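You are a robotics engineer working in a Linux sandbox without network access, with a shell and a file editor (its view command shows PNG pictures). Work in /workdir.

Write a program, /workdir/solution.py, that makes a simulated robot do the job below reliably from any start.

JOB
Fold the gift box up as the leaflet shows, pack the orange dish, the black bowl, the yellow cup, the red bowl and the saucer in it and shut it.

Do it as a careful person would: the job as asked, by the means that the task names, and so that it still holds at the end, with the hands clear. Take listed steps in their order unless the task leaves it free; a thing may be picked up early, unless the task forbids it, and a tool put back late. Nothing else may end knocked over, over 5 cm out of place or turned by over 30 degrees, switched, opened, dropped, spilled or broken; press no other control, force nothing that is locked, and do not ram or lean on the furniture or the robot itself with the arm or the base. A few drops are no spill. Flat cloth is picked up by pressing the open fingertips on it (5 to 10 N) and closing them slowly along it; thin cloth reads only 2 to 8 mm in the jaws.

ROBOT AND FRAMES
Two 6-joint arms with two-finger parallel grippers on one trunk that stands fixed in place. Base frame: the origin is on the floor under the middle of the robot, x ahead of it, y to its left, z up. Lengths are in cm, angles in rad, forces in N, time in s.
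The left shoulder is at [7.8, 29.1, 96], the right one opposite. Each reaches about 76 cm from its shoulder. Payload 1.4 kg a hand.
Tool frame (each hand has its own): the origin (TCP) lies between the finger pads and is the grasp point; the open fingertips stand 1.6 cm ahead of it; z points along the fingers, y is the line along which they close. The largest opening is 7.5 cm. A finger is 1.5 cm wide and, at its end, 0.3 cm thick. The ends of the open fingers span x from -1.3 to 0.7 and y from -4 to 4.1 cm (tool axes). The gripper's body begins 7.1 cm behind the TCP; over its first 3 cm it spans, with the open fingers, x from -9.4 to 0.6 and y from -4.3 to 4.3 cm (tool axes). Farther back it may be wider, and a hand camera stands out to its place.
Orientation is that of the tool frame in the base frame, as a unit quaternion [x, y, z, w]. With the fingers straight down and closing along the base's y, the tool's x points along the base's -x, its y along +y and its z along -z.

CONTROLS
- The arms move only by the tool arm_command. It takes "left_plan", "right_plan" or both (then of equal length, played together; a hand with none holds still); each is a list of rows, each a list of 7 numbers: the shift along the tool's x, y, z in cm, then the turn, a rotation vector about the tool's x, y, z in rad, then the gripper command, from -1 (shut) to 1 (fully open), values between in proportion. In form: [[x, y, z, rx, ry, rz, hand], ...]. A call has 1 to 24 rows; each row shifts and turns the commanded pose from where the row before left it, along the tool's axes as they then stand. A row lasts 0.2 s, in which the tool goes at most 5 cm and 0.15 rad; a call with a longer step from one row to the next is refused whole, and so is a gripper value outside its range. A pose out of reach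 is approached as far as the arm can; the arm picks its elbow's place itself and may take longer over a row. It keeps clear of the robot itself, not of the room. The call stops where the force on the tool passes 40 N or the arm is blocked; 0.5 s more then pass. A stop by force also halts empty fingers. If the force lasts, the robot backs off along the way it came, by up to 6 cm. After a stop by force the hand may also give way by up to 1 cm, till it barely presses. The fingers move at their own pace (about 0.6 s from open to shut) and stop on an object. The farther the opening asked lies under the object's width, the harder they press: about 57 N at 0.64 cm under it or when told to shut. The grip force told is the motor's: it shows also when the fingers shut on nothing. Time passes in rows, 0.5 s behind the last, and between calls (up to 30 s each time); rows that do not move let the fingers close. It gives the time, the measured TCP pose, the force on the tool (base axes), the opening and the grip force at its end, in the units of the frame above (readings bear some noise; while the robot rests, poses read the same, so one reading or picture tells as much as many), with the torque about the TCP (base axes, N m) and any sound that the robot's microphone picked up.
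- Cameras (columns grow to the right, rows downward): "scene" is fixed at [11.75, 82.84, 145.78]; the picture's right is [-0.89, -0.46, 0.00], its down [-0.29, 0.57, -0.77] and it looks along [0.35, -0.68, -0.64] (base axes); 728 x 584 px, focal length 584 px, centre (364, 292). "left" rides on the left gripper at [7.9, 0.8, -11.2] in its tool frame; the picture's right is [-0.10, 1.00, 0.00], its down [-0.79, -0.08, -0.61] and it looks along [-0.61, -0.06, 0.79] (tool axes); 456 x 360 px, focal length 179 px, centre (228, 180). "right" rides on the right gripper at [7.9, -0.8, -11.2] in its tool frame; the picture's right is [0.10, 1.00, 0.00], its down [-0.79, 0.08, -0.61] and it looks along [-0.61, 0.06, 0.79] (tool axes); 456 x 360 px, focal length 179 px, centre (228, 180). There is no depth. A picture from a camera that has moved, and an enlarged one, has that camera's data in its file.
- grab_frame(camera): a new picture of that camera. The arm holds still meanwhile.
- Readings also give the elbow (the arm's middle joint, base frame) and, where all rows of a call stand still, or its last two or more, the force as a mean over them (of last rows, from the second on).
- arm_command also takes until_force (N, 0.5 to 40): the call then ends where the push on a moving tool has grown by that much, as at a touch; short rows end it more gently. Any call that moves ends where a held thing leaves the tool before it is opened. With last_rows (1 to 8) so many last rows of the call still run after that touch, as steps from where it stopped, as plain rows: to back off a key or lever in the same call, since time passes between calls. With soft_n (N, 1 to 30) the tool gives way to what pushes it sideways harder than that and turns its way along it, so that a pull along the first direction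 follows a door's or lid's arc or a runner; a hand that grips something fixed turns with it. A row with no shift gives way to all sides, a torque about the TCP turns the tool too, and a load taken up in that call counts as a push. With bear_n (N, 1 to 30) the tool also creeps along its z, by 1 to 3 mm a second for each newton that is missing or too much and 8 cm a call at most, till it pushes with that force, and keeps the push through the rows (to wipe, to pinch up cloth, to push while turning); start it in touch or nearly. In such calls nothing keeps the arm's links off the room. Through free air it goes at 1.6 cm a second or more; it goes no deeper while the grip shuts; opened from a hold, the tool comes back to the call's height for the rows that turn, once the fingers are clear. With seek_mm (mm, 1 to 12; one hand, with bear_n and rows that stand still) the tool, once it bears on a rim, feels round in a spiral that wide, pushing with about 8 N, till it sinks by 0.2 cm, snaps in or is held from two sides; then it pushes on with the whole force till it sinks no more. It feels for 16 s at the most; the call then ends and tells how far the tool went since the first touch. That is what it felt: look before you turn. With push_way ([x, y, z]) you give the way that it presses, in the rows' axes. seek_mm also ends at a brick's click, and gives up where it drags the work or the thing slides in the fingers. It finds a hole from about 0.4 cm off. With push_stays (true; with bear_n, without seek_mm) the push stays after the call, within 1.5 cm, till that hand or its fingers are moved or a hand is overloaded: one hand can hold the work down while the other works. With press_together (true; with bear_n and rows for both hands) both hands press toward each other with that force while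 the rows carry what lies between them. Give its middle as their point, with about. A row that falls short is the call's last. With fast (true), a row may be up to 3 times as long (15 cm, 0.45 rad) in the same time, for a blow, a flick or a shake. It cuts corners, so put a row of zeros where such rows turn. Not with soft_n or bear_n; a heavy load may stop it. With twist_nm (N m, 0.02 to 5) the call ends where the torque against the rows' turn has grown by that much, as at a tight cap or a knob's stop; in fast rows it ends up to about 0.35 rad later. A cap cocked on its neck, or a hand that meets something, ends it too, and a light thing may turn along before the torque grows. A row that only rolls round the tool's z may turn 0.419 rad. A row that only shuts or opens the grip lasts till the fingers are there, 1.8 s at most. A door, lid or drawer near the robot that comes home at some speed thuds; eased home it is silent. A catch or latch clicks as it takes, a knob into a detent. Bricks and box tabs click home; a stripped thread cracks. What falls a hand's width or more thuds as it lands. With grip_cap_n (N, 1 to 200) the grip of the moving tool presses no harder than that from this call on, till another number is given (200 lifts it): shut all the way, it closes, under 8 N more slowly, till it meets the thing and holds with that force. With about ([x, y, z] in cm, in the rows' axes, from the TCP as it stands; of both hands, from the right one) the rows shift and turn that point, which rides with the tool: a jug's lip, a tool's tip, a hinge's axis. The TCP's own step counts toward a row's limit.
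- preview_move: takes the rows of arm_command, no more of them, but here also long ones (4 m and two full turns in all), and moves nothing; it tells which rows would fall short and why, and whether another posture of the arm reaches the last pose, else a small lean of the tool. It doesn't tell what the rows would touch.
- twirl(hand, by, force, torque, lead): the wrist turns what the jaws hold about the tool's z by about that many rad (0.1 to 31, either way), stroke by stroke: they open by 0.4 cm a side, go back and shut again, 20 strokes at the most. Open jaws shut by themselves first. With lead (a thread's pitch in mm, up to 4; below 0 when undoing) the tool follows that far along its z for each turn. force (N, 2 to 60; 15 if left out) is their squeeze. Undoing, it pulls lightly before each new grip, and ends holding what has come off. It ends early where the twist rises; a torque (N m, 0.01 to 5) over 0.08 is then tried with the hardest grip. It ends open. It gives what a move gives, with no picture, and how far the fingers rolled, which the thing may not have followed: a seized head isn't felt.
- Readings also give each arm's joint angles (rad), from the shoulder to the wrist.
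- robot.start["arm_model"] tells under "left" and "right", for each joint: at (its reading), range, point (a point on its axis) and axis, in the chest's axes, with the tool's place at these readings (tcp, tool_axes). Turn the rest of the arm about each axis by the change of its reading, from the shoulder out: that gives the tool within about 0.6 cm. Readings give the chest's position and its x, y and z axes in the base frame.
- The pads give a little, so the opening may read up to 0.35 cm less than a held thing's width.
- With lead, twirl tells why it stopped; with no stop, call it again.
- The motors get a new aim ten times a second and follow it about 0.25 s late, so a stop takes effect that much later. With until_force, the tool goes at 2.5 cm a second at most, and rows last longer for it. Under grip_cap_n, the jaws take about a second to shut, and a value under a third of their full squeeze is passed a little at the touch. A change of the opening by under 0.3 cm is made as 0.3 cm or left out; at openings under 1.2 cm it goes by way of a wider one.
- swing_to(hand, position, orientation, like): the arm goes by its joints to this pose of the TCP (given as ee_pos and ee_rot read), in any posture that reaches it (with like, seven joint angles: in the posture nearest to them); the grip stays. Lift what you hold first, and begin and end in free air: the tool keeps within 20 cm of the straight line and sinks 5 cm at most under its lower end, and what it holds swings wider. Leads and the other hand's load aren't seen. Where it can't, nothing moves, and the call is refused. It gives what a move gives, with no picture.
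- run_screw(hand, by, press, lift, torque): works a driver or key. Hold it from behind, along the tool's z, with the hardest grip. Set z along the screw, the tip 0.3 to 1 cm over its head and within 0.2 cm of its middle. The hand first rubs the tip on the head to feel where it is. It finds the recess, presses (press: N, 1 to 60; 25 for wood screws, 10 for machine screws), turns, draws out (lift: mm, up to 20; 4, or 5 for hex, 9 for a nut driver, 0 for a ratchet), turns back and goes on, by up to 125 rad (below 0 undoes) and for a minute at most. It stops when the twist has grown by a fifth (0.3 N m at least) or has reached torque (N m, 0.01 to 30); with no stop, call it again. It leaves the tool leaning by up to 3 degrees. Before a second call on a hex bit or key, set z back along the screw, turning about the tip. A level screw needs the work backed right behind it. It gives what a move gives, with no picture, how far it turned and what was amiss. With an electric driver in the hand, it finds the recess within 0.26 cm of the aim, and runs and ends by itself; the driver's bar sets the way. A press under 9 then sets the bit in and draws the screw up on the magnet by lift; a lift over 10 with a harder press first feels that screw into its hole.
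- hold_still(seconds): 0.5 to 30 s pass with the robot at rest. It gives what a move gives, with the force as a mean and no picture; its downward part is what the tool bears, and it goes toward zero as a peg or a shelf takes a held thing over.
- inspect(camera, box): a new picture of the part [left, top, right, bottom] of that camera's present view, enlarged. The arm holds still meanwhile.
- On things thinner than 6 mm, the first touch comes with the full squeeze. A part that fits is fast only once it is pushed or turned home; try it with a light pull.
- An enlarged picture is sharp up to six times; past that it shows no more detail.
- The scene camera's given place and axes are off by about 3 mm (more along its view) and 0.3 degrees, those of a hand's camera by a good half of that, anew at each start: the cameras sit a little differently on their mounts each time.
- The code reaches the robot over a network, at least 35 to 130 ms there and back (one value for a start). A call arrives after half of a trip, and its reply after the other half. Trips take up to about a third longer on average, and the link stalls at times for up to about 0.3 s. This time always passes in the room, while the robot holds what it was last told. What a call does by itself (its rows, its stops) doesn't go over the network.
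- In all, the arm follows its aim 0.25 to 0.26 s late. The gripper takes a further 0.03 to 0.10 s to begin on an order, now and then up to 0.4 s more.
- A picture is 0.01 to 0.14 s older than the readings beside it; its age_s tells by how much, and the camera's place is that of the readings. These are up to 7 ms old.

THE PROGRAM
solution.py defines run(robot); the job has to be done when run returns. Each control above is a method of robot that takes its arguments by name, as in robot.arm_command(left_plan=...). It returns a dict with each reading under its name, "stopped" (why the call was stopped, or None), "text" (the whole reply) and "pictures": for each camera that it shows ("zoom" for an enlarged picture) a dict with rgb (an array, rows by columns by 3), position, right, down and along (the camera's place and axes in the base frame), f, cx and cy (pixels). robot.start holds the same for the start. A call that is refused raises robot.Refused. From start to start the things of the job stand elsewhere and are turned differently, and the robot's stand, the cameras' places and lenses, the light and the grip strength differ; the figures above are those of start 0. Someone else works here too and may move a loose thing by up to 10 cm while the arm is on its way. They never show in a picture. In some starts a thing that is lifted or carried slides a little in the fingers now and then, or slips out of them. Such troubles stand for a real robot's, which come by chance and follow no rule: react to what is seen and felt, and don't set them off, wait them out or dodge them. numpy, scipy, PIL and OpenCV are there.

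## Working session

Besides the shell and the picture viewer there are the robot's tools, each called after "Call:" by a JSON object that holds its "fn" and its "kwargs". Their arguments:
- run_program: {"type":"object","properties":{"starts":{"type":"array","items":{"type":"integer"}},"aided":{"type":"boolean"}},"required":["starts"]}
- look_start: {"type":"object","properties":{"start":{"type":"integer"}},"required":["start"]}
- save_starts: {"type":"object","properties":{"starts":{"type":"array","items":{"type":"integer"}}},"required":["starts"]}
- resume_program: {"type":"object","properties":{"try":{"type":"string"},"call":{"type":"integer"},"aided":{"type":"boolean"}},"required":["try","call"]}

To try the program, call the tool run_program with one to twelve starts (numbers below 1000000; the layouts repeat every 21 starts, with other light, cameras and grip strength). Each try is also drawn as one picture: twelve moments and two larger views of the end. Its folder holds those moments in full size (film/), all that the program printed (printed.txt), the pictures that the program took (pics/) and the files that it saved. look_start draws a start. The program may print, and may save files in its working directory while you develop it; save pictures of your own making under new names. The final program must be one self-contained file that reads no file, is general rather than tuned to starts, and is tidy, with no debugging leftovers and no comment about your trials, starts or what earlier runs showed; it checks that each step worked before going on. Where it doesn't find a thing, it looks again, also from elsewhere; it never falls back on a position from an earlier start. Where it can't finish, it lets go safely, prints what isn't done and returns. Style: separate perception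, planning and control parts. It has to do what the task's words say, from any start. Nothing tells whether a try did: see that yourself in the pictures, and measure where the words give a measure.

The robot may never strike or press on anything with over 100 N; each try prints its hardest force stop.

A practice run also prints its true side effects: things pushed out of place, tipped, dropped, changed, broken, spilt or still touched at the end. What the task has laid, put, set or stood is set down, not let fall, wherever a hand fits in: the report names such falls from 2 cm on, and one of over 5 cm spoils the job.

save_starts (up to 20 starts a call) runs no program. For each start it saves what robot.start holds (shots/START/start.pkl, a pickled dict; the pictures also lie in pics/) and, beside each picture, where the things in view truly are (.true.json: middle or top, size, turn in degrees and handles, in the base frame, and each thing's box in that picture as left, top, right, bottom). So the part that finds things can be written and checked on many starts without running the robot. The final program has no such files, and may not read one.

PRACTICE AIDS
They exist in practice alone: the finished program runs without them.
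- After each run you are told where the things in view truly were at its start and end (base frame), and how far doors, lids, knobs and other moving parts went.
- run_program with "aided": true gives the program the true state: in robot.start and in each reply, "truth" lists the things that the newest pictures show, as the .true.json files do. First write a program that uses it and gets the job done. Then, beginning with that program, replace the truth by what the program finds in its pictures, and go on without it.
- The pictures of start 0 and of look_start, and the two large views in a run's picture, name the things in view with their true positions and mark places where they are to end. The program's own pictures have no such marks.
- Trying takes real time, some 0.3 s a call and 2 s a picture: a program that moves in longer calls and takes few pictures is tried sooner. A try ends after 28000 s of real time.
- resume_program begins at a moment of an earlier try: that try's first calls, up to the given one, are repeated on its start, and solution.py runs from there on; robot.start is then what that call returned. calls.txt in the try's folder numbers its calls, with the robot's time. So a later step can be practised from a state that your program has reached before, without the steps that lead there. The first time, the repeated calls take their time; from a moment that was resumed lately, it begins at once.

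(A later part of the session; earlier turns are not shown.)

```bash
cd /workdir; cat src/e_control.py src/f_job.py
```

```text
# ======================================================================================
# Control
# ======================================================================================

class Arm:
    """One arm: turns goals into rows, allowing for its calibration, friction and softness."""

    def __init__(self, hand, belief, reply):
        self.hand, self.belief = hand, belief
        self.q = None
        self.read(reply)
        self.aim = self.q.copy()            # joint angles last commanded
        self.aim_pose = self.read_pose
        self.sag = np.zeros(6)              # lag at rest that is neither friction nor load
        self.heading = np.zeros(6)          # the way each joint last went
        self.grip = self.opening
        self.goal = Goal(self.point(), self.pose()[1])

    def read(self, reply):
        q = np.array(reply[self.hand + "_joint angles"])[[0, 1, 3, 4, 5, 6]]
        if self.q is not None:
            self.belief.arm_moved(self.hand, q - self.q)
        self.q = q
        self.read_pose = (np.array(reply[self.hand + "_ee_pos"]),
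                          Rotation.from_quat(reply[self.hand + "_ee_rot"]).as_matrix())
        self.opening = reply[self.hand + "_opening"]
        self.squeeze = reply[self.hand + "_grasp_force"]
        self.wrench = np.array([*reply[self.hand + "_wrist_force"], *reply[self.hand + "_moment"]])

    @property
    def strain(self):
        """Each joint's lag behind its command: its torque over its stiffness."""
        return self.aim - self.q - self.sag

    def twist_per_state(self):
        return self.belief.arm_twist(self.hand, self.q, self.strain)

    def pose(self):
        """The true TCP and orientation, as far as they are known."""
        twist = self.twist_per_state() @ self.belief.mean
        return self.read_pose[0] + twist[:3], turn(twist[3:]) @ self.read_pose[1]

    def point(self, at=TIP):
        tcp, rot = self.pose()
        return tcp + rot @ at

    def load(self, at=TIP):
        """The force that the tool exerts at a point, from the joints' lag."""
        tcp, rot = self.read_pose
        per_newton = jacobian(self.hand, self.q, tcp + rot @ at)[:3].T / 100 / JOINT_STIFFNESS[:, None]
        lag = self.strain - JOINT_SLACK * self.heading
        return np.linalg.lstsq(per_newton / JOINT_SLACK[:, None], lag / JOINT_SLACK, rcond=None)[0]

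    def lag_for(self, q, goal):
        tcp, rot = forward(self.hand, q)
        return give(self.hand, q, tcp + rot @ goal.at, goal.force, goal.moment)

    def posture(self):
        """The joint angles of a faultless arm that had its tool where this one truly is."""
        q = inverse(self.hand, *self.pose())
        return q if joint_margin(q) > -0.2 else self.q

    def joints_for(self, goal, guess):
        """The readings at which the tool is truly at a goal, and the lag that exerts its load."""
        q = guess
        for _ in range(3):
            lag = self.lag_for(q, goal)
            twist = self.belief.arm_twist(self.hand, q, lag) @ self.belief.mean
            q = inverse(self.hand, goal.tcp - twist[:3], turn(-twist[3:]) @ goal.rot)
            if joint_margin(q) < -0.1:
                raise Setback(f"the {self.hand} hand can't reach {np.round(goal.point)}")
        return q, self.lag_for(q, goal)

    def waypoints(self, goals, step, turn_step):
        """Goals a row apart, from where the tool is."""
        last = self.goal.but(point=self.point(self.goal.at), rot=self.pose()[1])
        points = []
        for goal in goals:
            distance = np.linalg.norm(goal.point - last.tcp - last.rot @ goal.at)
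            count = math.ceil(max(1, distance / step, np.linalg.norm(rotvec_of(last.rot.T @ goal.rot)) / turn_step,
                                  np.linalg.norm(goal.force - last.force) / 6))
            points += [last.toward(goal, (i + 1) / count) for i in range(count)]
            last = goal
        return points

    def aims(self, goals, step, turn_step):
        """Joint commands with finger openings, one a row."""
        q, lag, aims = self.q, self.lag_for(self.q, self.goal), []
        for goal in self.waypoints(goals, step, turn_step):
            q_next, lag_next = self.joints_for(goal, q)
            self.heading = np.where(np.abs(q_next - q) > 0.0015, np.sign(q_next - q),
                                    np.where(np.abs(lag_next - lag) > 0.003, np.sign(lag_next - lag), self.heading))
            q, lag = q_next, lag_next
            if goal.opening is not None:
                self.grip = goal.opening
            aims.append((q + lag + self.sag + JOINT_SLACK * self.heading, self.grip))
        self.goal = goals[-1]
        return aims

    def rows(self, aims, limit=1):
        rows = []
        for aim, grip in aims:
            self.aim = np.clip(aim, JOINT_LOW, JOINT_HIGH)
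            (tcp, rot), (tcp_next, rot_next) = self.aim_pose, forward(self.hand, self.aim)
            spin = rotvec_of(rot.T @ rot_next)
            count = math.ceil(max(1, np.linalg.norm(tcp_next - tcp) / 4.9 / limit, np.linalg.norm(spin) / 0.148 / limit))
            for i in range(count):
                shift = (rot @ turn(spin * i / count)).T @ (tcp_next - tcp) / count
                rows.append([*shift.tolist(), *(spin / count).tolist(),
                             float(np.clip(2 * grip / FULL_OPENING - 1, -1, 1))])
            self.aim_pose = tcp_next, rot_next
        return rows

    def learn_sag(self):
        """After a move through free air, whatever lag friction doesn't explain is sag."""
        self.sag = np.clip(self.aim - self.q - JOINT_SLACK * self.heading, -0.06, 0.06)

    def infer_command(self):
        """The robot has not taken the rows as given; the motors' torque tells where its command is."""
        self.aim = self.q + self.sag - give(self.hand, self.q, self.read_pose[0], self.wrench[:3], 100 * self.wrench[3:])
        self.aim_pose = forward(self.hand, self.aim)
        self.goal = Goal(self.point(), self.pose()[1], force=self.load())

    def forget_command(self):
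        """The robot has set its commanded pose to the measured one."""
        self.aim, self.aim_pose = self.q.copy(), self.read_pose
        self.heading = np.zeros(6)
        self.goal = Goal(self.point(), self.pose()[1])


class Rig:
    """Both arms and the cameras."""

    def __init__(self, robot):
        self.robot = robot
        self.belief = Belief()
        self.arms = {hand: Arm(hand, self.belief, robot.start) for hand in HANDS}
        self.scene_picture = robot.start["pictures"]["scene"]
        self.clicks = 0

    @property
    def box(self):
        return self.belief.box

    def call(self, name, **arguments):
        reply = getattr(self.robot, name)(**arguments)
        if "left_joint angles" in reply:
            for arm in self.arms.values():
                arm.read(reply)
        self.clicks += reply["text"].partition("heard:")[2].partition("\n")[0].count("click")
        return reply

    def play(self, plans, **options):
        """Sends rows, which have to be played to their end."""
        length = max(len(rows) for rows in plans.values())
        for rows in plans.values():
            rows += [[0.0] * 6 + rows[-1][6:]] * (length - len(rows))
        for first in range(0, length, 24):
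            reply = self.call("arm_command", **options,
                              **{hand + "_plan": rows[first:first + 24] for hand, rows in plans.items()})
            if reply["stopped"]:
                for hand in plans:
                    self.arms[hand].forget_command()
                raise Setback(reply["stopped"])
            if "out of reach" in reply["text"]:
                for hand in plans:
                    self.arms[hand].infer_command()
                raise Setback("a move fell short")

    def move(self, goals, speed=10.0, free=False, dwell=0, **options):
        """Takes hands through lists of goals at about that many cm a second."""
        plans = {}
        for hand, path in goals.items():
            arm = self.arms[hand]
            aims = arm.aims(path, speed * 0.2, min(0.13, speed * 0.025))
            plans[hand] = arm.rows(aims + aims[-1:] * dwell)
        self.play(plans, **options)
        if free:
            for hand in goals:
                self.arms[hand].learn_sag()

    def settle(self, hand, goal, tolerance=0.25, speed=10.0):
        """Moves through free air and corrects until the tool is at the goal."""
        arm = self.arms[hand]
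        for _ in range(3):
            self.move({hand: [goal]}, speed, free=True)
            if (np.linalg.norm(arm.point(goal.at) - goal.point) < tolerance
                    and np.linalg.norm(rotvec_of(arm.pose()[1].T @ goal.rot)) < tolerance / 10):
                break

    def view(self, camera, picture=None):
        """A picture with its camera corrected and the robot's own parts masked."""
        if picture is None:
            picture = self.call("grab_frame", camera=camera)["pictures"][camera]
        if camera == "scene":
            matrix = np.zeros((6, len(self.belief.mean)))
            matrix[:, Belief.SCENE] = np.eye(6)
            view = View(picture, np.array(picture["position"], float), matrix)
        else:
            view = View(picture, self.arms[camera].read_pose[0], self.arms[camera].twist_per_state())
        view.correct(self.belief.mean)
        for hand, arm in self.arms.items():
            tcp, rot = arm.pose()
            hulls = [hull @ rot.T + tcp for hull in hand_hulls(arm.opening)]
            if hand == camera:
                hulls = hulls[:-2]
            else:
                hulls += link_hulls(hand, arm.q)
            for hull in hulls:
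                view.hide(hull, 0.15 if hand == camera else 0.5)
        return view

    def scene_close_up(self, centre, radius):
        """An enlarged view from the scene camera."""
        whole = self.view("scene", self.scene_picture)
        pixel, depth = whole.project(centre)
        height, width = whole.hidden.shape
        half = min(radius * whole.f / depth / height * 2, 1.0) * vec(width, height) / 2
        pixel = np.clip(pixel, half, vec(width, height) - half)
        window = [int(v) for v in (*(pixel - half), *(pixel + half))]
        return self.view("scene", self.call("inspect", camera="scene", box=window)["pictures"]["zoom"])



# ======================================================================================
# Control: moving about and looking
# ======================================================================================

class Motion:
    """Moves that all tasks are made of."""

    def __init__(self, robot):
        self.rig, self.room = Rig(robot), Room()
        self.planner, self.arms, self.belief = Planner(self.room), self.rig.arms, self.rig.belief

    @property
    def box(self):
        return self.belief.box

    def balls(self, hand):
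        return arm_balls(hand, self.arms[hand].posture(), self.arms[hand].opening)

    def clearance(self, hand, opening, held=None):
        return self.planner.clearance(hand, opening, self.box, self.balls(OTHER[hand]), held)

    def travel(self, hand, goal, held=None):
        """Takes a hand through free air to a goal; the jaws stay as they are if they hold a dish."""
        route = self.planner.route(hand, self.arms[hand].posture(), inverse(hand, goal.tcp, goal.rot),
                                   self.clearance(hand, goal.opening, held))
        self.rig.move({hand: [step.but(opening=None if held else goal.opening) for step in route]},
                      16 if held else 22, free=True)

    def rest(self, hand):
        goal = Goal(vec(27, 44 * HANDS[hand], TABLE + 24), DOWN, TIP, FULL_OPENING)
        if np.linalg.norm(self.arms[hand].point() - goal.point) > 5:
            self.travel(hand, goal)

    def lift(self, hand, height, opening=0.0):
        """Takes the load off a hand, opens it slowly and raises it."""
        arm = self.arms[hand]
        goal = unloaded(arm.goal).but(point=arm.point(arm.goal.at))
        path = [goal] + [goal.but(opening=part * opening) for part in (0.5, 0.7, 0.85, 1, 1) if opening]
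        self.insist(hand, path + [path[-1].but(height * UP)], 10, free=True)

    def insist(self, hand, path, speed, against=None, **options):
        """Follows a path under load, while a hand that holds the box takes up half of the sideways push.

        Jaws that close round a turning panel may be taken for a lost grip; the path then goes on.
        """
        arm = self.arms[hand]
        for stops in itertools.count():
            goals = {hand: path}
            if against:
                goals[OTHER[hand]] = [against.but(force=against.force - goal.force * vec(0.5, 0.5, 0)) for goal in path]
            try:
                return self.rig.move(goals, speed, **options)
            except Setback as setback:
                if "left the tool" not in str(setback) or stops == 4:
                    raise
            misses = [np.linalg.norm(arm.point(goal.at) - goal.point) for goal in path]
            path = path[min(int(np.argmin(misses)) + 1, len(path) - 1):]

    def wait(self, seconds):
        self.rig.call("hold_still", seconds=seconds)

    def let_go_of_all(self):
        """Frees both hands from whatever they touch, the less loaded one first."""
        for arm in sorted(self.arms.values(), key=lambda arm: arm.goal.force[2], reverse=True):
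            for back, up in ((4, 4), (0, 6), (2, 0)):
                here = Goal(arm.point(), arm.pose()[1])
                if here.point[2] > TABLE + 22:
                    break
                try:
                    openings = np.minimum(arm.opening + vec(0.2, 0.5, 0.8, 1.2, 1.6), FULL_OPENING)
                    path = [here] + [here.but(opening=opening) for opening in openings] + [here.backed(back)]
                    self.insist(arm.hand, path + [path[-1].but(up * UP)], 6, free=True)
                    break
                except Setback as setback:
                    print(f"backing off: {setback}")


class Looking(Motion):
    """Keeps the beliefs about the box, the room and the dishes up to date."""

    SIGHTS = [(48, -38), (48, 38), (30, -25), (30, 25), (64, -25), (64, 25), (35, -52), (35, 52), (45, -5), (45, 5)]

    def picture(self, camera):
        return self.rig.scene_close_up(self.box.point((0, 6, 0)), 30) if camera == "scene" else self.rig.view(camera)

    def look(self, hand, guesses=()):
        """Takes pictures until one shows the box, with the hand's own camera first; returns those taken, if one did."""
        views = []
        for camera in (hand, "scene", OTHER[hand]):
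            views.append(self.picture(camera))
            if self.belief.recognise(views[-1], guesses) if guesses else self.belief.update(views[-1]):
                return views
        for view in views:
            if self.belief.find_again(view):
                self.belief.update(self.picture(hand))
                return views
        return None

< truncated lines 324-488 >
... task.section(self.box, style)
        landing = task.goal(crease, crease.rest, 0.6)
        self.rig.settle(hand, unloaded(landing).but(UP), 0.2, 8)
        self.insist(hand, [unloaded(landing), landing], 4, dwell=1)
        self.insist(hand, task.stroke(crease, crease.rest), 1.5, grip_cap_n=200, dwell=1)
        self.wait(4)
        crease.rest = max(crease.rest, kept_angle(task.name, task.peak))
        path = task.stroke(crease, crease.rest)[::-1] + [task.goal(crease, crease.rest, 1.0)]
        self.insist(hand, path + [unloaded(path[-1]), unloaded(path[-1]).backed(5).but(UP)], 6)
        self.expect(task.name, crease.rest, 8 * DEG, 0.6)
        for child in NAMES:
            if PANELS[child].parent == task.name:
                self.belief.loosen(child, 3 * DEG)
        self.review(hand, [task.name])

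    def swing(self, task):
        hand, style = self.get_ready(task, 5)
        crease = task.section(self.box, style)
        self.rig.settle(hand, task.astride(crease, 3.2), 0.3, 8)
        taken = crease.rest + task.AHEAD
        path = [task.astride(crease, 1.4), crease.grip(taken, task.OUT, 0.6), crease.grip(taken, task.OUT)]
        path += [crease.grip(angle, task.OUT) for angle in steps(taken, task.peak, 7 * DEG)]
        self.insist(hand, path, 6, grip_cap_n=200)
        self.wait(4)
        crease.rest = max(crease.rest, kept_angle(task.name, task.peak))
        path = [crease.grip(angle, task.OUT) for angle in steps(task.peak, crease.rest, 7 * DEG)]
        path += [crease.grip(crease.rest, task.OUT, opening) for opening in steps(0.3, 2.7, 0.6)]
        self.insist(hand, path + [path[-1].but(6 * UP)], 8)
        self.lift(OTHER[hand], 6)
        self.expect(task.name, crease.rest, 10 * DEG, 0.3)
        self.belief.loosen(PANELS[task.name].parent, 2 * DEG)
        self.review(hand, [task.name])

    def review_front(self, hand, *guesses):
        """Tells which of some shapes, each three angles and their spread in degrees, the front wall has taken."""
        self.belief.loosen_place(0.4)
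        guesses = [(with_front(self.box, *guess[:3]), dict.fromkeys(FRONT, guess[3] * DEG)) for guess in guesses]
        self.belief.expect_angles(*guesses[0])
        self.review(hand, FRONT[:1], guesses)

    def raise_front(self, task):
        hand, style = self.get_ready(task, 4)
        holder, box = self.arms[OTHER[hand]].goal, self.box
        self.rig.settle(hand, unloaded(task.goals(box, style)[0]), 0.4, 8)
        first, *_, last = task.angles(box)
        path = [task.goal(box, style, angle) for angle in (first, *steps(first, last, 4 * DEG))]
        self.insist(hand, path, 6, holder, grip_cap_n=200)
        self.wait(4)
        path = [unloaded(task.goal(box, style, angle)) for angle in steps(last, 70 * DEG, 6 * DEG)]
        self.insist(hand, path + [path[-1].backed(6)], 8, holder)
        self.lift(OTHER[hand], 8)
        self.review_front(hand, (50, 5, 22, 6), (*task.rest(box), 6))

    def break_top(self, task):
        hand, style = self.get_ready(task, 8)
        box, first = self.box, self.box.fold("inner wall")
        astride = task.astride(box, style, first, 2.2)
        self.rig.move({hand: [astride.backed(6.5)]}, 8, free=True)
        self.rig.settle(hand, astride.backed(1.5), 0.15, 8)
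        self.insist(hand, [astride.backed(1.5).but(opening=1.3), astride.but(opening=1.3)], 4, dwell=1, grip_cap_n=200)
        self.insist(hand, [task.goal(box, style, first)], 4, dwell=3)
        self.insist(hand, [task.goal(box, style, angle) for angle in steps(first, task.peak, 4 * DEG)], 5)
        self.wait(5)
        rest = first + kept_angle("wall top", task.peak - first)
        path = [unloaded(task.goal(box, style, angle)) for angle in steps(task.peak, rest, 5 * DEG)]
        path += [task.astride(box, style, rest, opening) for opening in steps(0.6, 2.4, 0.45)]
        self.insist(hand, path + [path[-1].backed(7)], 7)
        self.review_front(hand, (50, 45, 20, 8), (50, 15, 50, 8))

    def tuck(self, task):
        hand, style = self.get_ready(task, 5)
        holder, box = self.arms[OTHER[hand]].goal, self.box
        self.rig.settle(hand, unloaded(task.goals(box, style)[0]), 0.4, 8)
        first, *_, last = task.angles(box)
        path = [task.goal(box, style, angle) for angle in (first, *steps(first, last, 4 * DEG))]
        self.insist(hand, path, 5, holder, grip_cap_n=200)
        self.insist(hand, [path[-1].but(opening=0.0)], 5, holder, dwell=4)
        path = [task.pinch(box, style, *stage) for stage in ((3.0, 1.9, 3), (2.0, 2.15, 4), (1.0, 2.4, 4))]
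        self.insist(hand, path, 4, holder, dwell=2)
        path = [task.pinch(box, style, 1.0, max(width, 1.0), 0).but(opening=width)
                for width in (2.0, 1.6, 1.2, 0.8, 0.0) for _ in range(4)]
        self.insist(hand, path, 4, holder, dwell=2)
        path = [path[-1].but(opening=opening) for opening in steps(0.6, 2.6, 0.4)]
        self.insist(hand, path + [path[-1].but(8 * UP)], 7, holder)
        self.lift(OTHER[hand], 8)
        self.review_front(hand, (90, 76, 103, 3), (52, 51, 43, 8))

    def seat(self, task):
        hand, style = self.get_ready(task, 4)
        goal = task.goals(self.box, style)[0]
        self.rig.settle(hand, unloaded(goal).but(UP), 0.2)
        self.insist(hand, [goal.but(force=-press * UP) for press in (4, 8, 12, 16, 20, 25) for _ in range(3)], 4)
        self.lift(hand, 6)
        self.belief.locked = self.rig.clicks >= 2
        if self.belief.locked:
            self.review_front(hand, (90, 90, 90, 1.5))
        else:
            self.review_front(hand, (90, 76, 103, 3), (52, 51, 43, 8))

    def review_lid(self, hand, *guesses):
        """Tells which of some shapes, each the back wall's and the lid's angle and their spread, the lid has taken."""
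        self.belief.loosen_place(0.4)
        names = ["back wall", "lid"]
        guesses = [(self.box.copy(**dict(zip(names, vec(*guess[:2]) * DEG))), dict.fromkeys(names, guess[2] * DEG))
                   for guess in guesses]
        self.belief.expect_angles(*guesses[0])
        self.review(hand, names[1:], guesses)

    def lift_lid(self, task):
        hand, style = self.get_ready(task, 6)
        box, first = self.box, self.box.fold("back wall")
        astride = task.goal(box, style, first, 2.4)
        self.rig.move({hand: [astride.backed(4.5)]}, 8, free=True)
        self.rig.settle(hand, astride, 0.3, 8)
        self.insist(hand, [astride.but(opening=1.0), astride.but(opening=0.0)], 5, dwell=4, grip_cap_n=16)
        self.insist(hand, [task.goal(box, style, angle) for angle in steps(first, task.peak, 4 * DEG)], 7)
        self.wait(4)
        rest = 13 * DEG
        box = box.folded("back wall", rest)
        path = [unloaded(task.goal(box, style, angle)) for angle in steps(task.peak, rest, 5 * DEG)]
        path += [task.goal(box, style, rest, opening) for opening in (0.6, 1.2, 2.4)]
        self.insist(hand, path + [path[-1].backed(6)], 8)
        self.lift(OTHER[hand], 8, task.holding.opening)
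        self.belief.loosen("flap", 5 * DEG)
        self.review_lid(hand, (12, 5, 6))

    def sweep(self, task, box, first, last, speed=8):
        self.insist(task.way.hand, [task.goal(box, task.way.style, angle) for angle in steps(first, last, 3 * DEG)], speed)

    def push_lid(self, task):
        hand, style = self.get_ready(task, 5)
        box = self.box
        self.rig.settle(hand, unloaded(task.goals(box, style)[0]), 0.4, 8)
        self.sweep(task, box, task.rest(box), task.peak)
        self.wait(4)
        path = [unloaded(task.goal(box, style, angle)) for angle in steps(task.peak, 44 * DEG, 4 * DEG)]
        self.insist(hand, path + [path[-1].backed(6)], 8)
        self.lift(OTHER[hand], 8, task.holding.opening)
        self.review_lid(hand, (46, 8, 7), (box.fold("back wall") / DEG, box.fold("lid") / DEG, 6))

    def shut(self, task):
        hand, style = self.get_ready(task, 5)
        box, other, horn = self.box, OTHER[hand], task.holding

        def lean(first, last, slack, press):
            return [horn.leaning(box, task.holder.style, angle, slack, press) for angle in steps(first, last, 6 * DEG)]

        def bear(angle, press):
            self.insist(hand, [task.goal(box, style, angle).but(force=-press * UP)], 4, dwell=2)

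        self.rig.settle(hand, unloaded(task.goals(box, style)[0]), 0.4, 8)
        self.sweep(task, box, task.rest(box), task.UPRIGHT)
        self.insist(other, lean(0, 0, 0.35, 0) + lean(0, horn.WIDE, 0.35, 0) + lean(horn.WIDE, horn.WIDE, 0, 3), 5)
        self.sweep(task, box, task.UPRIGHT, task.LANDED, 6)
        bear(task.LANDED, 2)
        self.insist(other, lean(horn.WIDE, horn.STEEP, 0.1, 2), 3, dwell=1)
        for angle in steps(task.LANDED, task.GUIDED, 4.5 * DEG):
            bear(angle, 3)
        path = lean(horn.STEEP, 45 * DEG, 0.4, 0)
        self.insist(other, path + [path[-1].backed(2), path[-1].backed(7)], 5)
        for press in (4, 8):
            bear(task.peak, press)
        self.wait(4)
        self.lift(hand, 15)
        self.wait(8)
        self.review_lid(hand, (90, 90, 2), (75, 60, 10), (60, 40, 10))


# ======================================================================================
# Control: the dishes
# ======================================================================================

class Packing(Looking):
    GRIP = 20.0

    def spot_dish(self, hand, name, around, half):
        """Where the hand's camera sees a dish on the level of a point near it; None if it doesn't."""
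        view = self.rig.view(hand)
        centre, score = find_dish(view, colour_kinds(view), DISHES[name], around, (half, half))
        return centre if score > 0.45 else None

    def take(self, task):
        """Picks a dish up, after feeling the table beside it."""
        name, hand, (_, heading, *grip) = task.name, task.taken.hand, task.taken.style
        arm, planned, heading = self.arms[hand], self.room.dishes[name], heading + self.box.yaw
        taking = task.taking(self.box, planned)
        self.rest(OTHER[hand])
        self.travel(hand, taking.goal(planned, heading, *grip).backed(6))
        centre = self.spot_dish(hand, name, planned, 13)
        if centre is None:
            del self.room.dishes[name]
            raise Changed(f"the {name} isn't where it was")
        self.room.dishes[name] = centre
        if np.linalg.norm(centre - planned) > 3:
            raise Changed(f"the {name} isn't where it was")
        goal = taking.goal(centre, heading, *grip)
        self.rig.settle(hand, goal.backed(3), 0.2, 8)
        centre = self.spot_dish(hand, name, centre, 2)
        if centre is None:
            raise Setback(f"the {name} can't be seen from close by")
        goal = taking.goal(centre, heading, *grip)
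        touch = goal.but((TABLE - lowest_tip(goal.tcp, goal.rot, goal.opening)) * UP, force=-4 * UP)
        self.insist(hand, [goal.backed(2), goal, touch], 4, dwell=1)
        centre[2] = lowest_tip(*arm.pose(), arm.opening)
        felt = self.spot_dish(hand, name, centre, 1.5)
        goal = taking.goal(centre if felt is None else felt, heading, *grip)
        self.insist(hand, [goal], 4, dwell=1)
        self.insist(hand, [goal.but(opening=0.0)], 4, dwell=6, grip_cap_n=self.GRIP)
        self.check_grip(task)
        self.rig.move({hand: [goal.but(7 * UP, opening=0.0)]}, 8, free=True)
        return hand

    def check_grip(self, task):
        if not task.width - 0.9 < self.arms[task.way.hand].opening < task.width + 0.5:
            raise Setback(f"the {task.name} isn't in the hand")

    def put(self, task):
        """Takes a dish to the task's spot and sets it down; returns where it is seen then."""
        hand, name = self.take(task), task.name
        arm, style = self.arms[hand], task.way.style
        self.check_grip(task)
        self.travel(hand, task.goals(self.box, style)[1], name)
        self.check_grip(task)
        if name in self.room.dishes and isinstance(task, Pack):
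            view = self.rig.view(hand)
            view.hide(arm.point(TIP - UP) + (DISHES[name].points - UP) * 1.3, 0.3)
            self.belief.update(view)
        goal = task.goals(self.box, style)[0].but(opening=None)
        self.rig.settle(hand, goal.but(3 * UP), 0.2, 8)
        self.insist(hand, [goal.but(UP), goal, goal.but(force=-3.5 * UP)], 3, dwell=1)
        down = goal.but(point=arm.point(goal.at), force=-UP)
        path = [down.but(opening=opening) for opening in steps(arm.opening, task.opening, 0.4) for _ in range(2)]
        self.insist(hand, path, 4, dwell=2)
        self.insist(hand, [unloaded(path[-1]).but(height * UP) for height in (0, 2.5, 7)], 5, free=True)
        del self.room.dishes[name]
        return self.spot_dish(hand, name, self.box.point(style[0]), 3)

    def park(self, task):
        centre = self.put(task)
        if centre is not None:
            self.room.dishes[task.name] = centre

    def pack(self, task):
        centre = self.put(task)
        if centre is not None:
            self.belief.contents[task.name] = self.box.local(centre)


# ======================================================================================
# The job
# ======================================================================================

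class Job(Folding, Packing):
    SKILLS = {Prise: Folding.prise, Bend: Folding.bend, Carry: Folding.carry, Flatten: Folding.flatten,
              Swing: Folding.swing, Raise: Folding.raise_front, Break: Folding.break_top, Tuck: Folding.tuck,
              Seat: Folding.seat, Lift: Folding.lift_lid, Push: Folding.push_lid, Shut: Folding.shut,
              Park: Packing.park, Draw: Packing.park, Pack: Packing.pack}
    ATTEMPTS = 8

    def __init__(self, robot):
        super().__init__(robot)
        self.attempts = Counter()

    def begin(self):
        self.survey()
        self.planner.pick_first_side(self.box)

    def carry_out(self, task):
        """Makes one attempt at a task, and takes stock if it goes wrong."""
        self.attempts[str(task)] += 1
        if self.attempts[str(task)] > self.ATTEMPTS:
            raise Failed(f"no attempt to {task} has worked")
        try:
            self.SKILLS[type(task)](self, task)
        except Changed as change:
            print(f"{task}: {change}")
            self.let_go_of_all()
            return
        except Setback as setback:
            print(f"{task}: {setback}")
            self.let_go_of_all()
            self.belief.loosen_place(1.5)
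            names = [name for name in task.touched if not (self.belief.locked and name in FRONT)]
            for name in names:
                self.belief.loosen(name, 15 * DEG)
            self.review(task.way.hand, names)
        self.planner.note(task)

    def work(self):
        while True:
            self.seek_dishes()
            task = self.planner.plan(self.box)
            if task is None:
                break
            self.carry_out(task)
        for hand in HANDS:
            self.rest(hand)
```

```bash
cd /workdir; sed -n 98,272p src/f_job.py
```

```text
                return views
        return None

    def go_to_see(self, hand, target, bearing=0.0):
        """Takes a hand to where its camera sees a point; returns whether there is such a place."""
        self.rest(OTHER[hand])
        goal = self.planner.lookout(hand, target, bearing, self.clearance(hand, FULL_OPENING))
        if goal:
            self.travel(hand, goal)
        return goal is not None

    def review(self, hand, names, guesses=()):
        """Looks, from elsewhere if need be, until the box's place and some of its creases are known."""
        def known():
            return seen and not set(names) & set(self.belief.unsure())

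        seen = self.look(hand, guesses)
        if seen and not known():
            self.belief.update(self.picture("scene"))
        for hand, bearing in itertools.product((hand, OTHER[hand]), (0, 45 * DEG, -45 * DEG)):
            if known():
                return
            target = np.mean([self.box.hinge(name)[0] for name in names] + [self.box.point((0, 0, 0))], 0)
            if self.go_to_see(hand, target, bearing):
                seen = self.look(hand, () if seen else guesses) or seen
        if not seen:
            raise Setback("the box isn't as expected")

    def survey(self):
        """Finds the box, the table and the leaflet, from the first pictures and, where they don't do, from others."""
        views = [self.rig.view(camera, self.rig.robot.start["pictures"][camera]) for camera in ("scene", *HANDS)]
        views = [view for view in views if self.belief.update(view)]
        for hand, aside in itertools.product(HANDS, (8, -8, 0)):
            if len(views) >= 2:
                break
            arm = self.arms[hand]
            self.rig.move({hand: [Goal(vec(28, (22 + aside) * HANDS[hand], TABLE + 27), DOWN, TIP, arm.grip)]}, 15, free=True)
            views += [view for view in map(self.rig.view, ("scene", hand)) if self.belief.update(view)]
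        self.room.survey(views, self.box)
        if self.room.outline is None:
            raise Failed("the box isn't to be seen")
        self.room.find_dishes(views, DISHES)

    def seek_dishes(self):
        """Looks all over the table for the dishes whose places aren't known."""
        for x, y in self.SIGHTS:
            lost = [name for name in DISHES if name not in self.room.dishes and name not in self.belief.contents]
            hand = "left" if y > 0 else "right"
            if lost and self.go_to_see(hand, vec(x, y, TABLE)):
                views = [self.rig.view(hand), self.rig.view("scene")]
                self.belief.update(views[0])
                self.room.find_dishes(views, lost)
        for name in DISHES:
            if name not in self.room.dishes and name not in self.belief.contents:
                raise Failed(f"the {name} isn't to be seen")

    def confirm(self, hand, planned, names=()):
        """Looks once more before the hand sets to work: things may have been moved while it was on its way."""
        dishes, views = dict(self.room.dishes), self.look(hand)
        if not views:
            raise Setback("the box isn't as expected")
        if (np.linalg.norm((self.box.place - planned.place) * vec(1, 1, 12)) > 2.5
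                or any(abs(self.box.fold(name) - planned.fold(name)) > 12 * DEG for name in names)):
            raise Changed("the box isn't as planned")
        near = [name for name in dishes if np.linalg.norm(dishes[name] - self.box.point((0, 6, 0))) < 35]
        for name in self.room.find_dishes(views[:1], near):
            if np.linalg.norm(self.room.dishes[name] - dishes[name]) > 4:
                raise Changed(f"the {name} isn't where it was")


# ======================================================================================
# Control: folding
# ======================================================================================

class Folding(Looking):
    """One method for each kind of task on the box."""

    def get_ready(self, task, height):
        """Brings the hands into place for a task; returns the working hand and its style."""
        planned, hand, style = self.box, task.way.hand, task.way.style
        if task.holder:
            self.hold(task.holding, task.holder, planned)
        else:
            self.rest(OTHER[hand])
        self.travel(hand, task.ready(task.goals(self.box, style)[0], height))
        self.confirm(hand, planned, [task.name])
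        return hand, style

    def hold(self, holding, way, planned):
        hand, above = way.hand, unloaded(holding.goals(planned, way.style)[0]).but(5 * UP, opening=holding.opening)
        if not balls_gap(arm_balls(hand, inverse(hand, above.tcp, above.rot)), self.balls(OTHER[hand])) > 7:
            self.rest(OTHER[hand])
        self.travel(hand, above)
        self.confirm(hand, planned)
        goal = holding.goals(self.box, way.style)[0]
        self.rig.settle(hand, unloaded(goal).but(holding.hover * UP, opening=holding.opening), 0.4)
        self.insist(hand, [unloaded(goal)] * 3 + [goal], 5, grip_cap_n=200)

    def expect(self, name, angle, spread, slide):
        """A panel has been let go at about an angle, and the box may have slid."""
        for crease in creases_of(name):
            self.belief.expect(crease, angle / len(creases_of(name)), spread if crease == name else 0.05)
        self.belief.loosen_place(slide)

    def prise(self, task):
        hand, style = self.get_ready(task, 4)
        arm, crease = self.arms[hand], task.section(self.box, style)
        landing, peak = task.landing(crease, 1.0), crease.rest + crease.roll
        self.rig.settle(hand, unloaded(landing).but(UP))
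        self.insist(hand, [unloaded(landing), landing], 4, dwell=1)
        error = (arm.point(landing.at) - landing.point) * UP
        width, angle = crease.span - 0.15, crease.rest + 3 * DEG
        path = [task.landing(crease, gap) for gap in (0.7, 0.35, 0.0)]
        path += [task.rolled(crease, a, width) for a in steps(crease.rest, angle, DEG)]
        self.insist(hand, [goal.but(error) for goal in path], 4, grip_cap_n=200)
        for _ in range(3):
            if arm.squeeze < 9.5:
                width, angle = width - 0.31, angle + DEG
                self.insist(hand, [task.rolled(crease, angle, width).but(error)], 4, dwell=1)
        while arm.squeeze > 1.5 and angle < peak:
            angles = steps(angle, min(angle + 20 * DEG, peak), DEG)
            self.insist(hand, [task.rolled(crease, a, width).but(error) for a in angles], 4)
            angle = angles[-1]
        if arm.squeeze > 1.5:
            self.wait(4)
        rest = max(crease.rest, kept_angle(task.name, angle))
        path = [crease.pinch(a, width, arm.grip, 10).but(error) for a in steps(angle, rest + 5 * DEG, 4 * DEG)]
        path += [path[-1].but(opening=width + gap, force=-6 * UP) for gap in (0.3, 0.6, 1.0, 1.5)]
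        self.insist(hand, path + [unloaded(path[-1]).but(4 * UP)], 6)
        self.expect(task.name, 0.8 * rest, 10 * DEG, 0.4)
        self.review(hand, [task.name])

    def take_edge(self, task):
        """Folds a raised panel to the task's peak and keeps hold of it."""
        hand, style = self.get_ready(task, 4.5)
        crease = task.section(self.box, style)
        bite = task.bite(crease)
        self.rig.settle(hand, crease.fork(crease.rest, bite, 0, 0.7, 0.7), speed=8)
        self.insist(hand, [crease.fork(crease.rest, bite, task.PRESS)], 4, dwell=2, grip_cap_n=200)
        self.insist(hand, [crease.fork(angle, bite, task.PRESS) for angle in steps(crease.rest, task.peak, 5 * DEG)], 5)
        return hand, style, bite

    def release_edge(self, task, hand, style, bite, box):
        """Lets a panel spring back slowly, so that it doesn't flick the box away."""
        rest = max(box.fold(task.name), kept_angle(task.name, task.peak))
        crease = task.section(box.folded(task.name, rest), style)
        path = [crease.fork(angle, bite, 4) for angle in steps(task.peak, rest, 6 * DEG)]
        path += [crease.fork(rest, bite, 0, gap / 2, gap) for gap in steps(0, 1.6, 0.25)]
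        self.insist(hand, path + [path[-1].but((bite + 3) * UP)], 7)
        self.expect(task.name, rest, 10 * DEG, 1.0)
        self.review(hand, [task.name])

    def bend(self, task):
        hand, style, bite = self.take_edge(task)
        self.wait(5)
        self.release_edge(task, hand, style, bite, self.box)

    def carry(self, task):
        hand, style, bite = self.take_edge(task)
        boxes = [self.box.placed(*place) for place in path_between(self.box.place, task.path[-1])]
        self.insist(hand, [task.section(box, style).fork(task.peak, bite, 4) for box in boxes], 6)
        for name, value, spread in zip(("x", "y", "yaw"), task.path[-1], (0.7, 0.7, 0.08)):
            self.belief.expect(name, value, spread)
        self.release_edge(task, hand, style, bite, boxes[-1])

    def flatten(self, task):
        hand, style = self.get_ready(task, 5)
        crease = task.section(self.box, style)
        landing = task.goal(crease, crease.rest, 0.6)
        self.rig.settle(hand, unloaded(landing).but(UP), 0.2, 8)
        self.insist(hand, [unloaded(landing), landing], 4, dwell=1)
        self.insist(hand, task.stroke(crease, crease.rest), 1.5, grip_cap_n=200, dwell=1)
        self.wait(4)
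        crease.rest = max(crease.rest, kept_angle(task.name, task.peak))
        path = task.stroke(crease, crease.rest)[::-1] + [task.goal(crease, crease.rest, 1.0)]
```

```bash
cd /workdir; sed -n 1,430p src/d_plan.py
```

```text
# ======================================================================================
# Planning: the hand's poses for each operation
# ======================================================================================

NO_FORCE = np.zeros(3)
DOWN = axes(-UP, (-1, 0, 0))        # fingers down, camera toward the robot


class Goal:
    """Where a point of the tool is truly to be, and the force it is to exert there."""

    def __init__(self, point, rot, at=TIP, opening=None, force=NO_FORCE, moment=NO_FORCE):
        self.point, self.rot, self.at = np.asarray(point, float), rot, np.asarray(at, float)
        self.opening, self.force, self.moment = opening, np.asarray(force, float), np.asarray(moment, float)

    @property
    def tcp(self):
        return self.point - self.rot @ self.at

    def but(self, shift=NO_FORCE, **changes):
        values = {**vars(self), **changes}
        values["point"] = values["point"] + shift
        return Goal(**values)

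    def backed(self, distance):
        return self.but(-distance * self.rot[:, 2])

    def toward(self, other, part):
        """The goal a part of the way to another one."""
        start = self.tcp + self.rot @ other.at
        moment = self.moment + np.cross(self.point - start, self.force)
        return Goal(start + part * (other.point - start),
                    self.rot @ turn(part * rotvec_of(self.rot.T @ other.rot)), other.at,
                    other.opening, self.force + part * (other.force - self.force), moment + part * (other.moment - moment))


def unloaded(goal):
    return goal.but(force=NO_FORCE, moment=NO_FORCE)


class Section:
    """The cross-section of a crease at a place along it, with a hand that stands across it.

    The hand can be either way round (flip), lean along the crease and roll about it.
    """

    def __init__(self, box, name, along, flip, lean, roll=0.0):
        at, self.axis, self.out, self.up = box.hinge(creases_of(name)[0])
        self.name, self.rest, self.roll = name, box.fold(name), roll
        self.origin = at + along * self.axis
        self.link = PANELS["wall top"].length if name == "inner wall" else 0.0
        self.length = INNER_WALL_DEPTH if name == "inner wall" else PANELS[name].length
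        self.upright = turn(self.out * lean) @ axes(-self.up, flip * self.axis)
        self.outer = vec(0, np.sign(self.upright[:, 1] @ self.out), 0)
        self.corner = 0.5 * abs(math.sin(lean))         # a leaning fingertip's corner is lower by this

    def spin(self, angle):
        return turn(self.axis * angle)

    def on_panel(self, angle, out, up=0.0):
        return (self.origin + self.link * self.spin(angle / 2) @ self.out
                + self.spin(angle) @ (out * self.out + up * self.up))

    def edge(self, angle):
        """The outer corner of the panel's free edge."""
        return self.on_panel(angle, self.length, -CARD / 2)

    @property
    def span(self):
        """How far out the edge lies when the panel is at rest."""
        return (self.edge(self.rest) - self.origin) @ self.out

    def pinch(self, angle, width, opening, press=0.0, thrust=0.0, beside=0.0):
        """One fingertip on the card near the crease, the other width away at the edge, turned with the panel."""
        foot = self.span + beside - width
        height = CARD / 2 + max(0.0, foot) * math.tan(self.rest)
        level = -math.atan2(height + CARD / 2, width)
        spin = self.spin(angle - self.rest)
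        point = self.origin + spin @ (foot * self.out + (height + self.corner) * self.up)
        force = -press * UP - thrust * self.out
        moment = crease_moment(self.name, angle, self.rest) * self.axis + np.cross(self.origin - point, force)
        return Goal(point, spin @ self.spin(level) @ self.upright, TIP - self.outer * width / 2, opening, force, moment)

    def fork(self, angle, bite, press=0.0, inner_gap=0.0, outer_gap=0.0):
        """The jaws astride the panel, holding it at an angle unless there are gaps."""
        roll = max(0.0, angle - SQUARE)
        slant = angle - roll
        width = (bite * math.cos(slant) + CARD) / math.sin(slant)
        opening = min(width + inner_gap + outer_gap, FULL_OPENING)
        tip = self.edge(angle) + self.spin(roll) @ ((outer_gap - opening / 2) * self.out
                                                    + (self.corner - bite) * self.up)
        if inner_gap:
            return Goal(tip, self.spin(roll) @ self.upright, TIP, opening)
        moment = crease_moment(self.name, angle, self.rest) * self.axis + np.cross(tip - self.origin, press * UP)
        return Goal(tip, self.spin(roll) @ self.upright, TIP, max(0.0, width - 0.35), -press * UP, moment)

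    def clamp(self, angle, foot, roll, press, thrust, gap=0.0):
        """One fingertip on the card a foot inside the crease, the other finger holding the panel over at an angle."""
        low, slant = CARD / 2 + 0.25 * math.sin(roll), angle - roll
        if slant < SQUARE:
            width = self.length * math.cos(slant) + CARD / 2 + foot * math.cos(roll) - low * math.sin(roll)
        else:
            width = (CARD / 2 + foot * math.sin(angle) + low * math.cos(angle)) / math.sin(slant)
        width = min(width + gap, FULL_OPENING)
        point = self.origin - foot * self.out + (low + self.corner) * self.up
        moment = crease_moment(self.name, angle, self.rest) * self.axis
        return Goal(point, self.spin(roll) @ self.upright, TIP - self.outer * width / 2, width,
                    -press * UP - thrust * self.out, moment)

    def grip(self, angle, out, opening=0.0):
        """The jaws flat on the panel's faces, their tips that far out from the crease."""
        moment = 0.0 if opening else crease_moment(self.name, angle, self.rest)
        return Goal(self.on_panel(angle, out), self.spin(angle - SQUARE) @ self.upright, TIP, opening,
                    moment=moment * self.axis)


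INNER_WALL_DEPTH = 4.88         # between the tabs
LEANS = np.arange(-40, 41, 10) * DEG


class Task:
    """Something for one hand to do, in one of several styles.

    goals() gives the hand's main poses and shapes() the box's at each of them, touched the panels
    that the fingers may meet, and support() the points that need the table under them.  The planner
    sets way, and holder if the other hand has to hold the box.
    """

    name, touched, hands = "box", [], tuple(HANDS)
    holding = way = holder = None
    brush = 0.0         # how far the hand may push the card aside

    def __str__(self):
        return f"{type(self).__name__.lower()} the {self.name}"

    def shapes(self, box):
        return [box]

    def support(self, box, style):
        return [box.point((0, 0, 0))]


class Hold(Task):
    """Presses the box onto the table with shut fingers."""

    opening, hover = 0.0, 1.0

    def __init__(self, spots, press):
        self.spots, self.press = spots, press

    def styles(self, box):
        leans = [vec(0, 0, 0)] + [rz(a) @ vec(22 * DEG, 0, 0) for a in np.arange(8) * 45 * DEG]
        lying = card_points(box.placed(0, 0, 0))
        lying = cKDTree(lying[lying[:, 2] < TABLE + 0.4, :2])
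        spots = [spot for spot in self.spots if lying.query(spot)[0] < 0.9]
        return itertools.product(spots, leans, np.arange(6) * 60 * DEG)

    def awkwardness(self, style):
        return 0.5 * np.linalg.norm(style[1])

    def support(self, box, style):
        return [box.point((*style[0], 0))]

    def goals(self, box, style):
        spot, lean, spin = style
        rot = box.rot @ turn(lean) @ axes(-UP, rz(spin)[:, 0])
        return [Goal(box.point((*spot, CARD)), rot, TIP, 0.0, -self.press * UP)]


class Steady(Hold):
    """Keeps the box from sliding and tipping, with the front wall between the jaws."""

    touched = ["front wall", "wall top", "inner wall", "near front ear", "far front ear"]
    opening, hover = 2.6, 0.0

    def __init__(self):
        super().__init__([(x, -8.33) for x in (-4, 0, 4)], 8.0)

    def styles(self, box):
        return itertools.product(self.spots, [vec(0, lean, 0) for lean in LEANS], (0, math.pi))

    def goals(self, box, style):
        spot, lean, spin = style
        rot = box.rot @ turn(lean) @ axes(-UP, rz(spin)[:, 0])
        return [Goal(box.point((*spot, 3.4)), rot, TIP, 0.0, -self.press * UP)]


class Fold(Task):
    """Takes a panel to a peak angle."""

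    def __init__(self, name, peak):
        self.name, self.peak = name, peak
        self.panel = panel = PANELS[creases_of(name)[0]]
        rim = (PANELS[name].outline - panel.hinge[:2]) @ np.column_stack([panel.outward[:2], panel.axis[:2]])
        edge = rim[rim[:, 0] > rim[:, 0].max() - 0.01, 1]
        self.places = (-1.5, 0, 1.5) if name == "inner wall" else np.linspace(edge.min() + 2.5, edge.max() - 2.5, 3)

    def section(self, box, style):
        return Section(box, self.name, *style)

    def angles(self, box):
        return np.linspace(box.fold(self.name), self.peak, 4)

    def shapes(self, box):
        return [box.folded(self.name, angle) for angle in self.angles(box)]

    def outcome(self, box):
        return box.folded(self.name, max(box.fold(self.name), kept_angle(self.name, self.peak)))

    @property
    def touched(self):
        return creases_of(self.name)

    def styles(self, box):
        return itertools.product(self.places, (1, -1), LEANS)

    def awkwardness(self, style):
        return abs(style[2]) + 0.02 * abs(style[0])

    def ready(self, goal, distance):
        """Where the hand waits before its first goal."""
        return unloaded(goal).but(distance * UP)


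class Prise(Fold):
    """Lifts a panel off the table: one fingertip presses by the crease, the other takes the edge, the hand rolls."""

    PRESS, THRUST, ROLL = 19.0, 4.0, 42 * DEG

    def __init__(self, name, box):
        super().__init__(name, box.fold(name) + self.ROLL)

    def section(self, box, style):
        crease = super().section(box, style)
        crease.origin, crease.link = crease.origin + crease.link * crease.out, 0.0
        return crease

    def styles(self, box):
        return itertools.product(self.places, (1, -1), LEANS[1:-1], self.ROLL - vec(0, 6, 12, 17) * DEG)

    def awkwardness(self, style):
        return 1.5 * abs(style[2]) + 0.02 * abs(style[0]) + 7 * (self.ROLL - style[3])

    def support(self, box, style):
        crease = self.section(box, style)
        return [crease.origin, crease.edge(0) + crease.out]

    def angles(self, box):
        return [box.fold(self.name), self.peak]

    def outcome(self, box):
        return box.copy(**{self.name: box.angles[self.name] + 18 * DEG})

    def goals(self, box, style):
        crease = self.section(box, style)
        return [self.landing(crease, 1.0), self.rolled(crease, crease.rest + crease.roll, crease.span - 0.3)]

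    def landing(self, crease, gap):
        """Both fingertips pressed down, the outer one on the table, a gap away from the edge."""
        width = crease.span + 1.6 * gap - 0.15
        goal = crease.pinch(crease.rest, width, width - 0.1, self.PRESS, (1 - gap) * self.THRUST / 2, gap)
        return goal.but(moment=goal.moment - self.PRESS / 2 * width * crease.axis)

    def rolled(self, crease, angle, width):
        eased = ((angle - crease.rest) / self.ROLL) ** 2
        return crease.pinch(angle, width, width - 0.1, self.PRESS - 6 * eased, self.THRUST * (1 - eased))


class Bend(Fold):
    """Folds a raised panel with one hand: the jaws close astride its edge and roll about the crease."""

    PRESS = 8.0

    def support(self, box, style):
        crease = self.section(box, style)
        return [crease.origin + k * crease.axis for k in (-2, 2)]

    def bite(self, crease):
        return float(np.clip((crease.edge(crease.rest) - crease.origin) @ crease.up - 0.2, 1.3, 2.6))

    def angles(self, box):
        return [max(box.fold(self.name), 20 * DEG), min(SQUARE, self.peak), self.peak]

    def goals(self, box, style):
        crease = self.section(box, style)
        first, *others = self.angles(box)
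        return [crease.fork(first, self.bite(crease), 0, 0.7, 0.7)] + [
            crease.fork(angle, self.bite(crease), self.PRESS) for angle in others]


class Carry(Bend):
    """Slides the box along a path of places, holding it by a raised side."""

    def __init__(self, name, box, path):
        super().__init__(name, box.fold(name) if box.fold(name) > 78 * DEG else SQUARE)
        self.path = path


class Flatten(Fold):
    """Folds an upright panel far over, so that it stays upright: one fingertip presses inside it, and the jaws close."""

    PRESS, THRUST = 18.0, 3.5

    def styles(self, box):
        return itertools.product(self.places, (1, -1), LEANS[1:-1], vec(28, 36, 45) * DEG)

    def awkwardness(self, style):
        return abs(style[2]) + 0.02 * abs(style[0]) + 2 * (45 * DEG - style[3])

    def support(self, box, style):
        crease = self.section(box, style)
        return [crease.origin, crease.origin - self.foot(crease) * crease.out]

    def foot(self, crease):
        return min(4.6, FULL_OPENING - 0.75 - crease.length * math.cos(crease.rest - 6 * DEG))

    def goal(self, crease, angle, gap=0.0):
        roll = float(np.interp(angle / DEG, (65, 115), (6 * DEG, crease.roll)))
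        thrust = self.THRUST * crease_moment(self.name, angle, crease.rest) / self.panel.strength
        return crease.clamp(angle, self.foot(crease), roll, self.PRESS, thrust, gap)

    def stroke(self, crease, first):
        """Goals up to the peak, as far apart as the jaws' least step."""
        goals = [self.goal(crease, self.peak)]
        for angle in steps(self.peak, first, DEG):
            goal = self.goal(crease, angle)
            if goal.opening > goals[-1].opening + 0.31:
                goals.append(goal)
        return goals[::-1]

    def goals(self, box, style):
        crease = self.section(box, style)
        first, *others = self.angles(box)
        return [self.goal(crease, first, 0.6)] + [self.goal(crease, angle) for angle in others]


class Swing(Fold):
    """Folds an ear: the jaws take it from above and turn about its upright crease."""

    OUT, BITE, AHEAD = 4.2, 1.6, 22 * DEG
    holding = Hold([(-4, -4), (4, -4), (-4, 4), (4, 4), (0, 17), (0, 25), (0, -16.5)], 14.0)

    def styles(self, box):
        upward = np.sign(box.hinge(self.name)[1][2])
        return itertools.product([upward * (2.27 - self.BITE)], (1, -1), upward * SQUARE + LEANS[2:-2])

    def awkwardness(self, style):
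        return abs(abs(style[2]) - SQUARE)

    def goals(self, box, style):
        crease = self.section(box, style)
        return [self.astride(crease, 3.2)] + [crease.grip(angle, self.OUT, 0.3) for angle in self.angles(box)[1:]]

    def astride(self, crease, opening):
        """The jaws start a little ahead in their turn, as the wrist's range is short."""
        goal = crease.grip(crease.rest, self.OUT, opening)
        return goal.but(rot=crease.spin(self.AHEAD) @ goal.rot)


FRONT = ["front wall", "wall top", "inner wall"]


def with_front(box, *degrees):
    return box.copy(**dict(zip(FRONT, vec(*degrees) * DEG)))


class Raise(Fold):
    """Pushes the front wall up, with a fingertip at the edge of the inner wall."""

    holding = Hold([(x, y) for x in (-3.5, 0, 3.5) for y in (0, 4)], 18.0)
    touched = Steady.touched
    OUT, ROLL = 2.4, -25 * DEG

    def __init__(self, peak=130 * DEG):
        super().__init__("inner wall", peak)

    def styles(self, box):
        return itertools.product(self.places, (1, -1), LEANS[2:-2])

    def support(self, box, style):
        return [box.point((x, -8, 0)) for x in (-4, 4)]

    def stages(self, box):
        """Rows of the front wall's, wall top's and inner wall's angles, and the push inward and downward."""
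        return [(*self.rest(box), 2, 0), (4, 6, 26, 3, -3), (20, 9, 34, 3, -2.5), (90, 8, 36, 3, 1)]

    def rest(self, box):
        return [box.angles[name] / DEG for name in FRONT]

    def outcome(self, box):
        return with_front(box, 50, 5, 22)

    def stage(self, box, angle):
        """The stage at which the inner wall has an angle to the table."""
        rows = np.array(self.stages(box))
        return [np.interp(angle / DEG, np.maximum.accumulate(rows[:, :3].sum(1)), column) for column in rows.T]

    def shape(self, box, angle):
        return with_front(box, *self.stage(box, angle)[:3])

    def angles(self, box):
        return np.linspace(sum(self.rest(box)) * DEG, self.peak, 4)

    def shapes(self, box):
        return [self.shape(box, angle) for angle in self.angles(box)]

    def roll(self, angle):
        return self.ROLL

    def opening(self, angle, snug):
        return 0.0

    def goal(self, box, style, angle):
        wall, roll = Section(box, "front wall", *style), self.roll(angle)
        corner = self.shape(box, angle).hinge("inner wall")[0] + style[0] * wall.axis
        finger = wall.spin(max(angle, SQUARE + roll))
        tip = corner + wall.spin(angle) @ wall.out * INNER_WALL_DEPTH - finger @ wall.out * (INNER_WALL_DEPTH - self.OUT)
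        tip += finger @ wall.out * max(0.0, TABLE + 0.3 - tip[2]) / math.cos(roll) + wall.corner * UP
        tip += np.interp(angle / DEG, (150, 210), (CARD, 0)) * wall.out - finger @ UP * CARD / 2
        opening = self.opening(angle, ((wall.origin - tip) @ wall.out + CARD / 2) / math.cos(roll))
        inward, down = self.stage(box, angle)[3:]
        return Goal(tip, wall.spin(roll) @ wall.upright, TIP - wall.outer * opening / 2, opening,
                    -inward * wall.out - down * UP)

    def goals(self, box, style):
        first, *others = [self.goal(box, style, angle) for angle in self.angles(box)]
        return [first.but(box.rot @ vec(0, -1.5, 0))] + others
```

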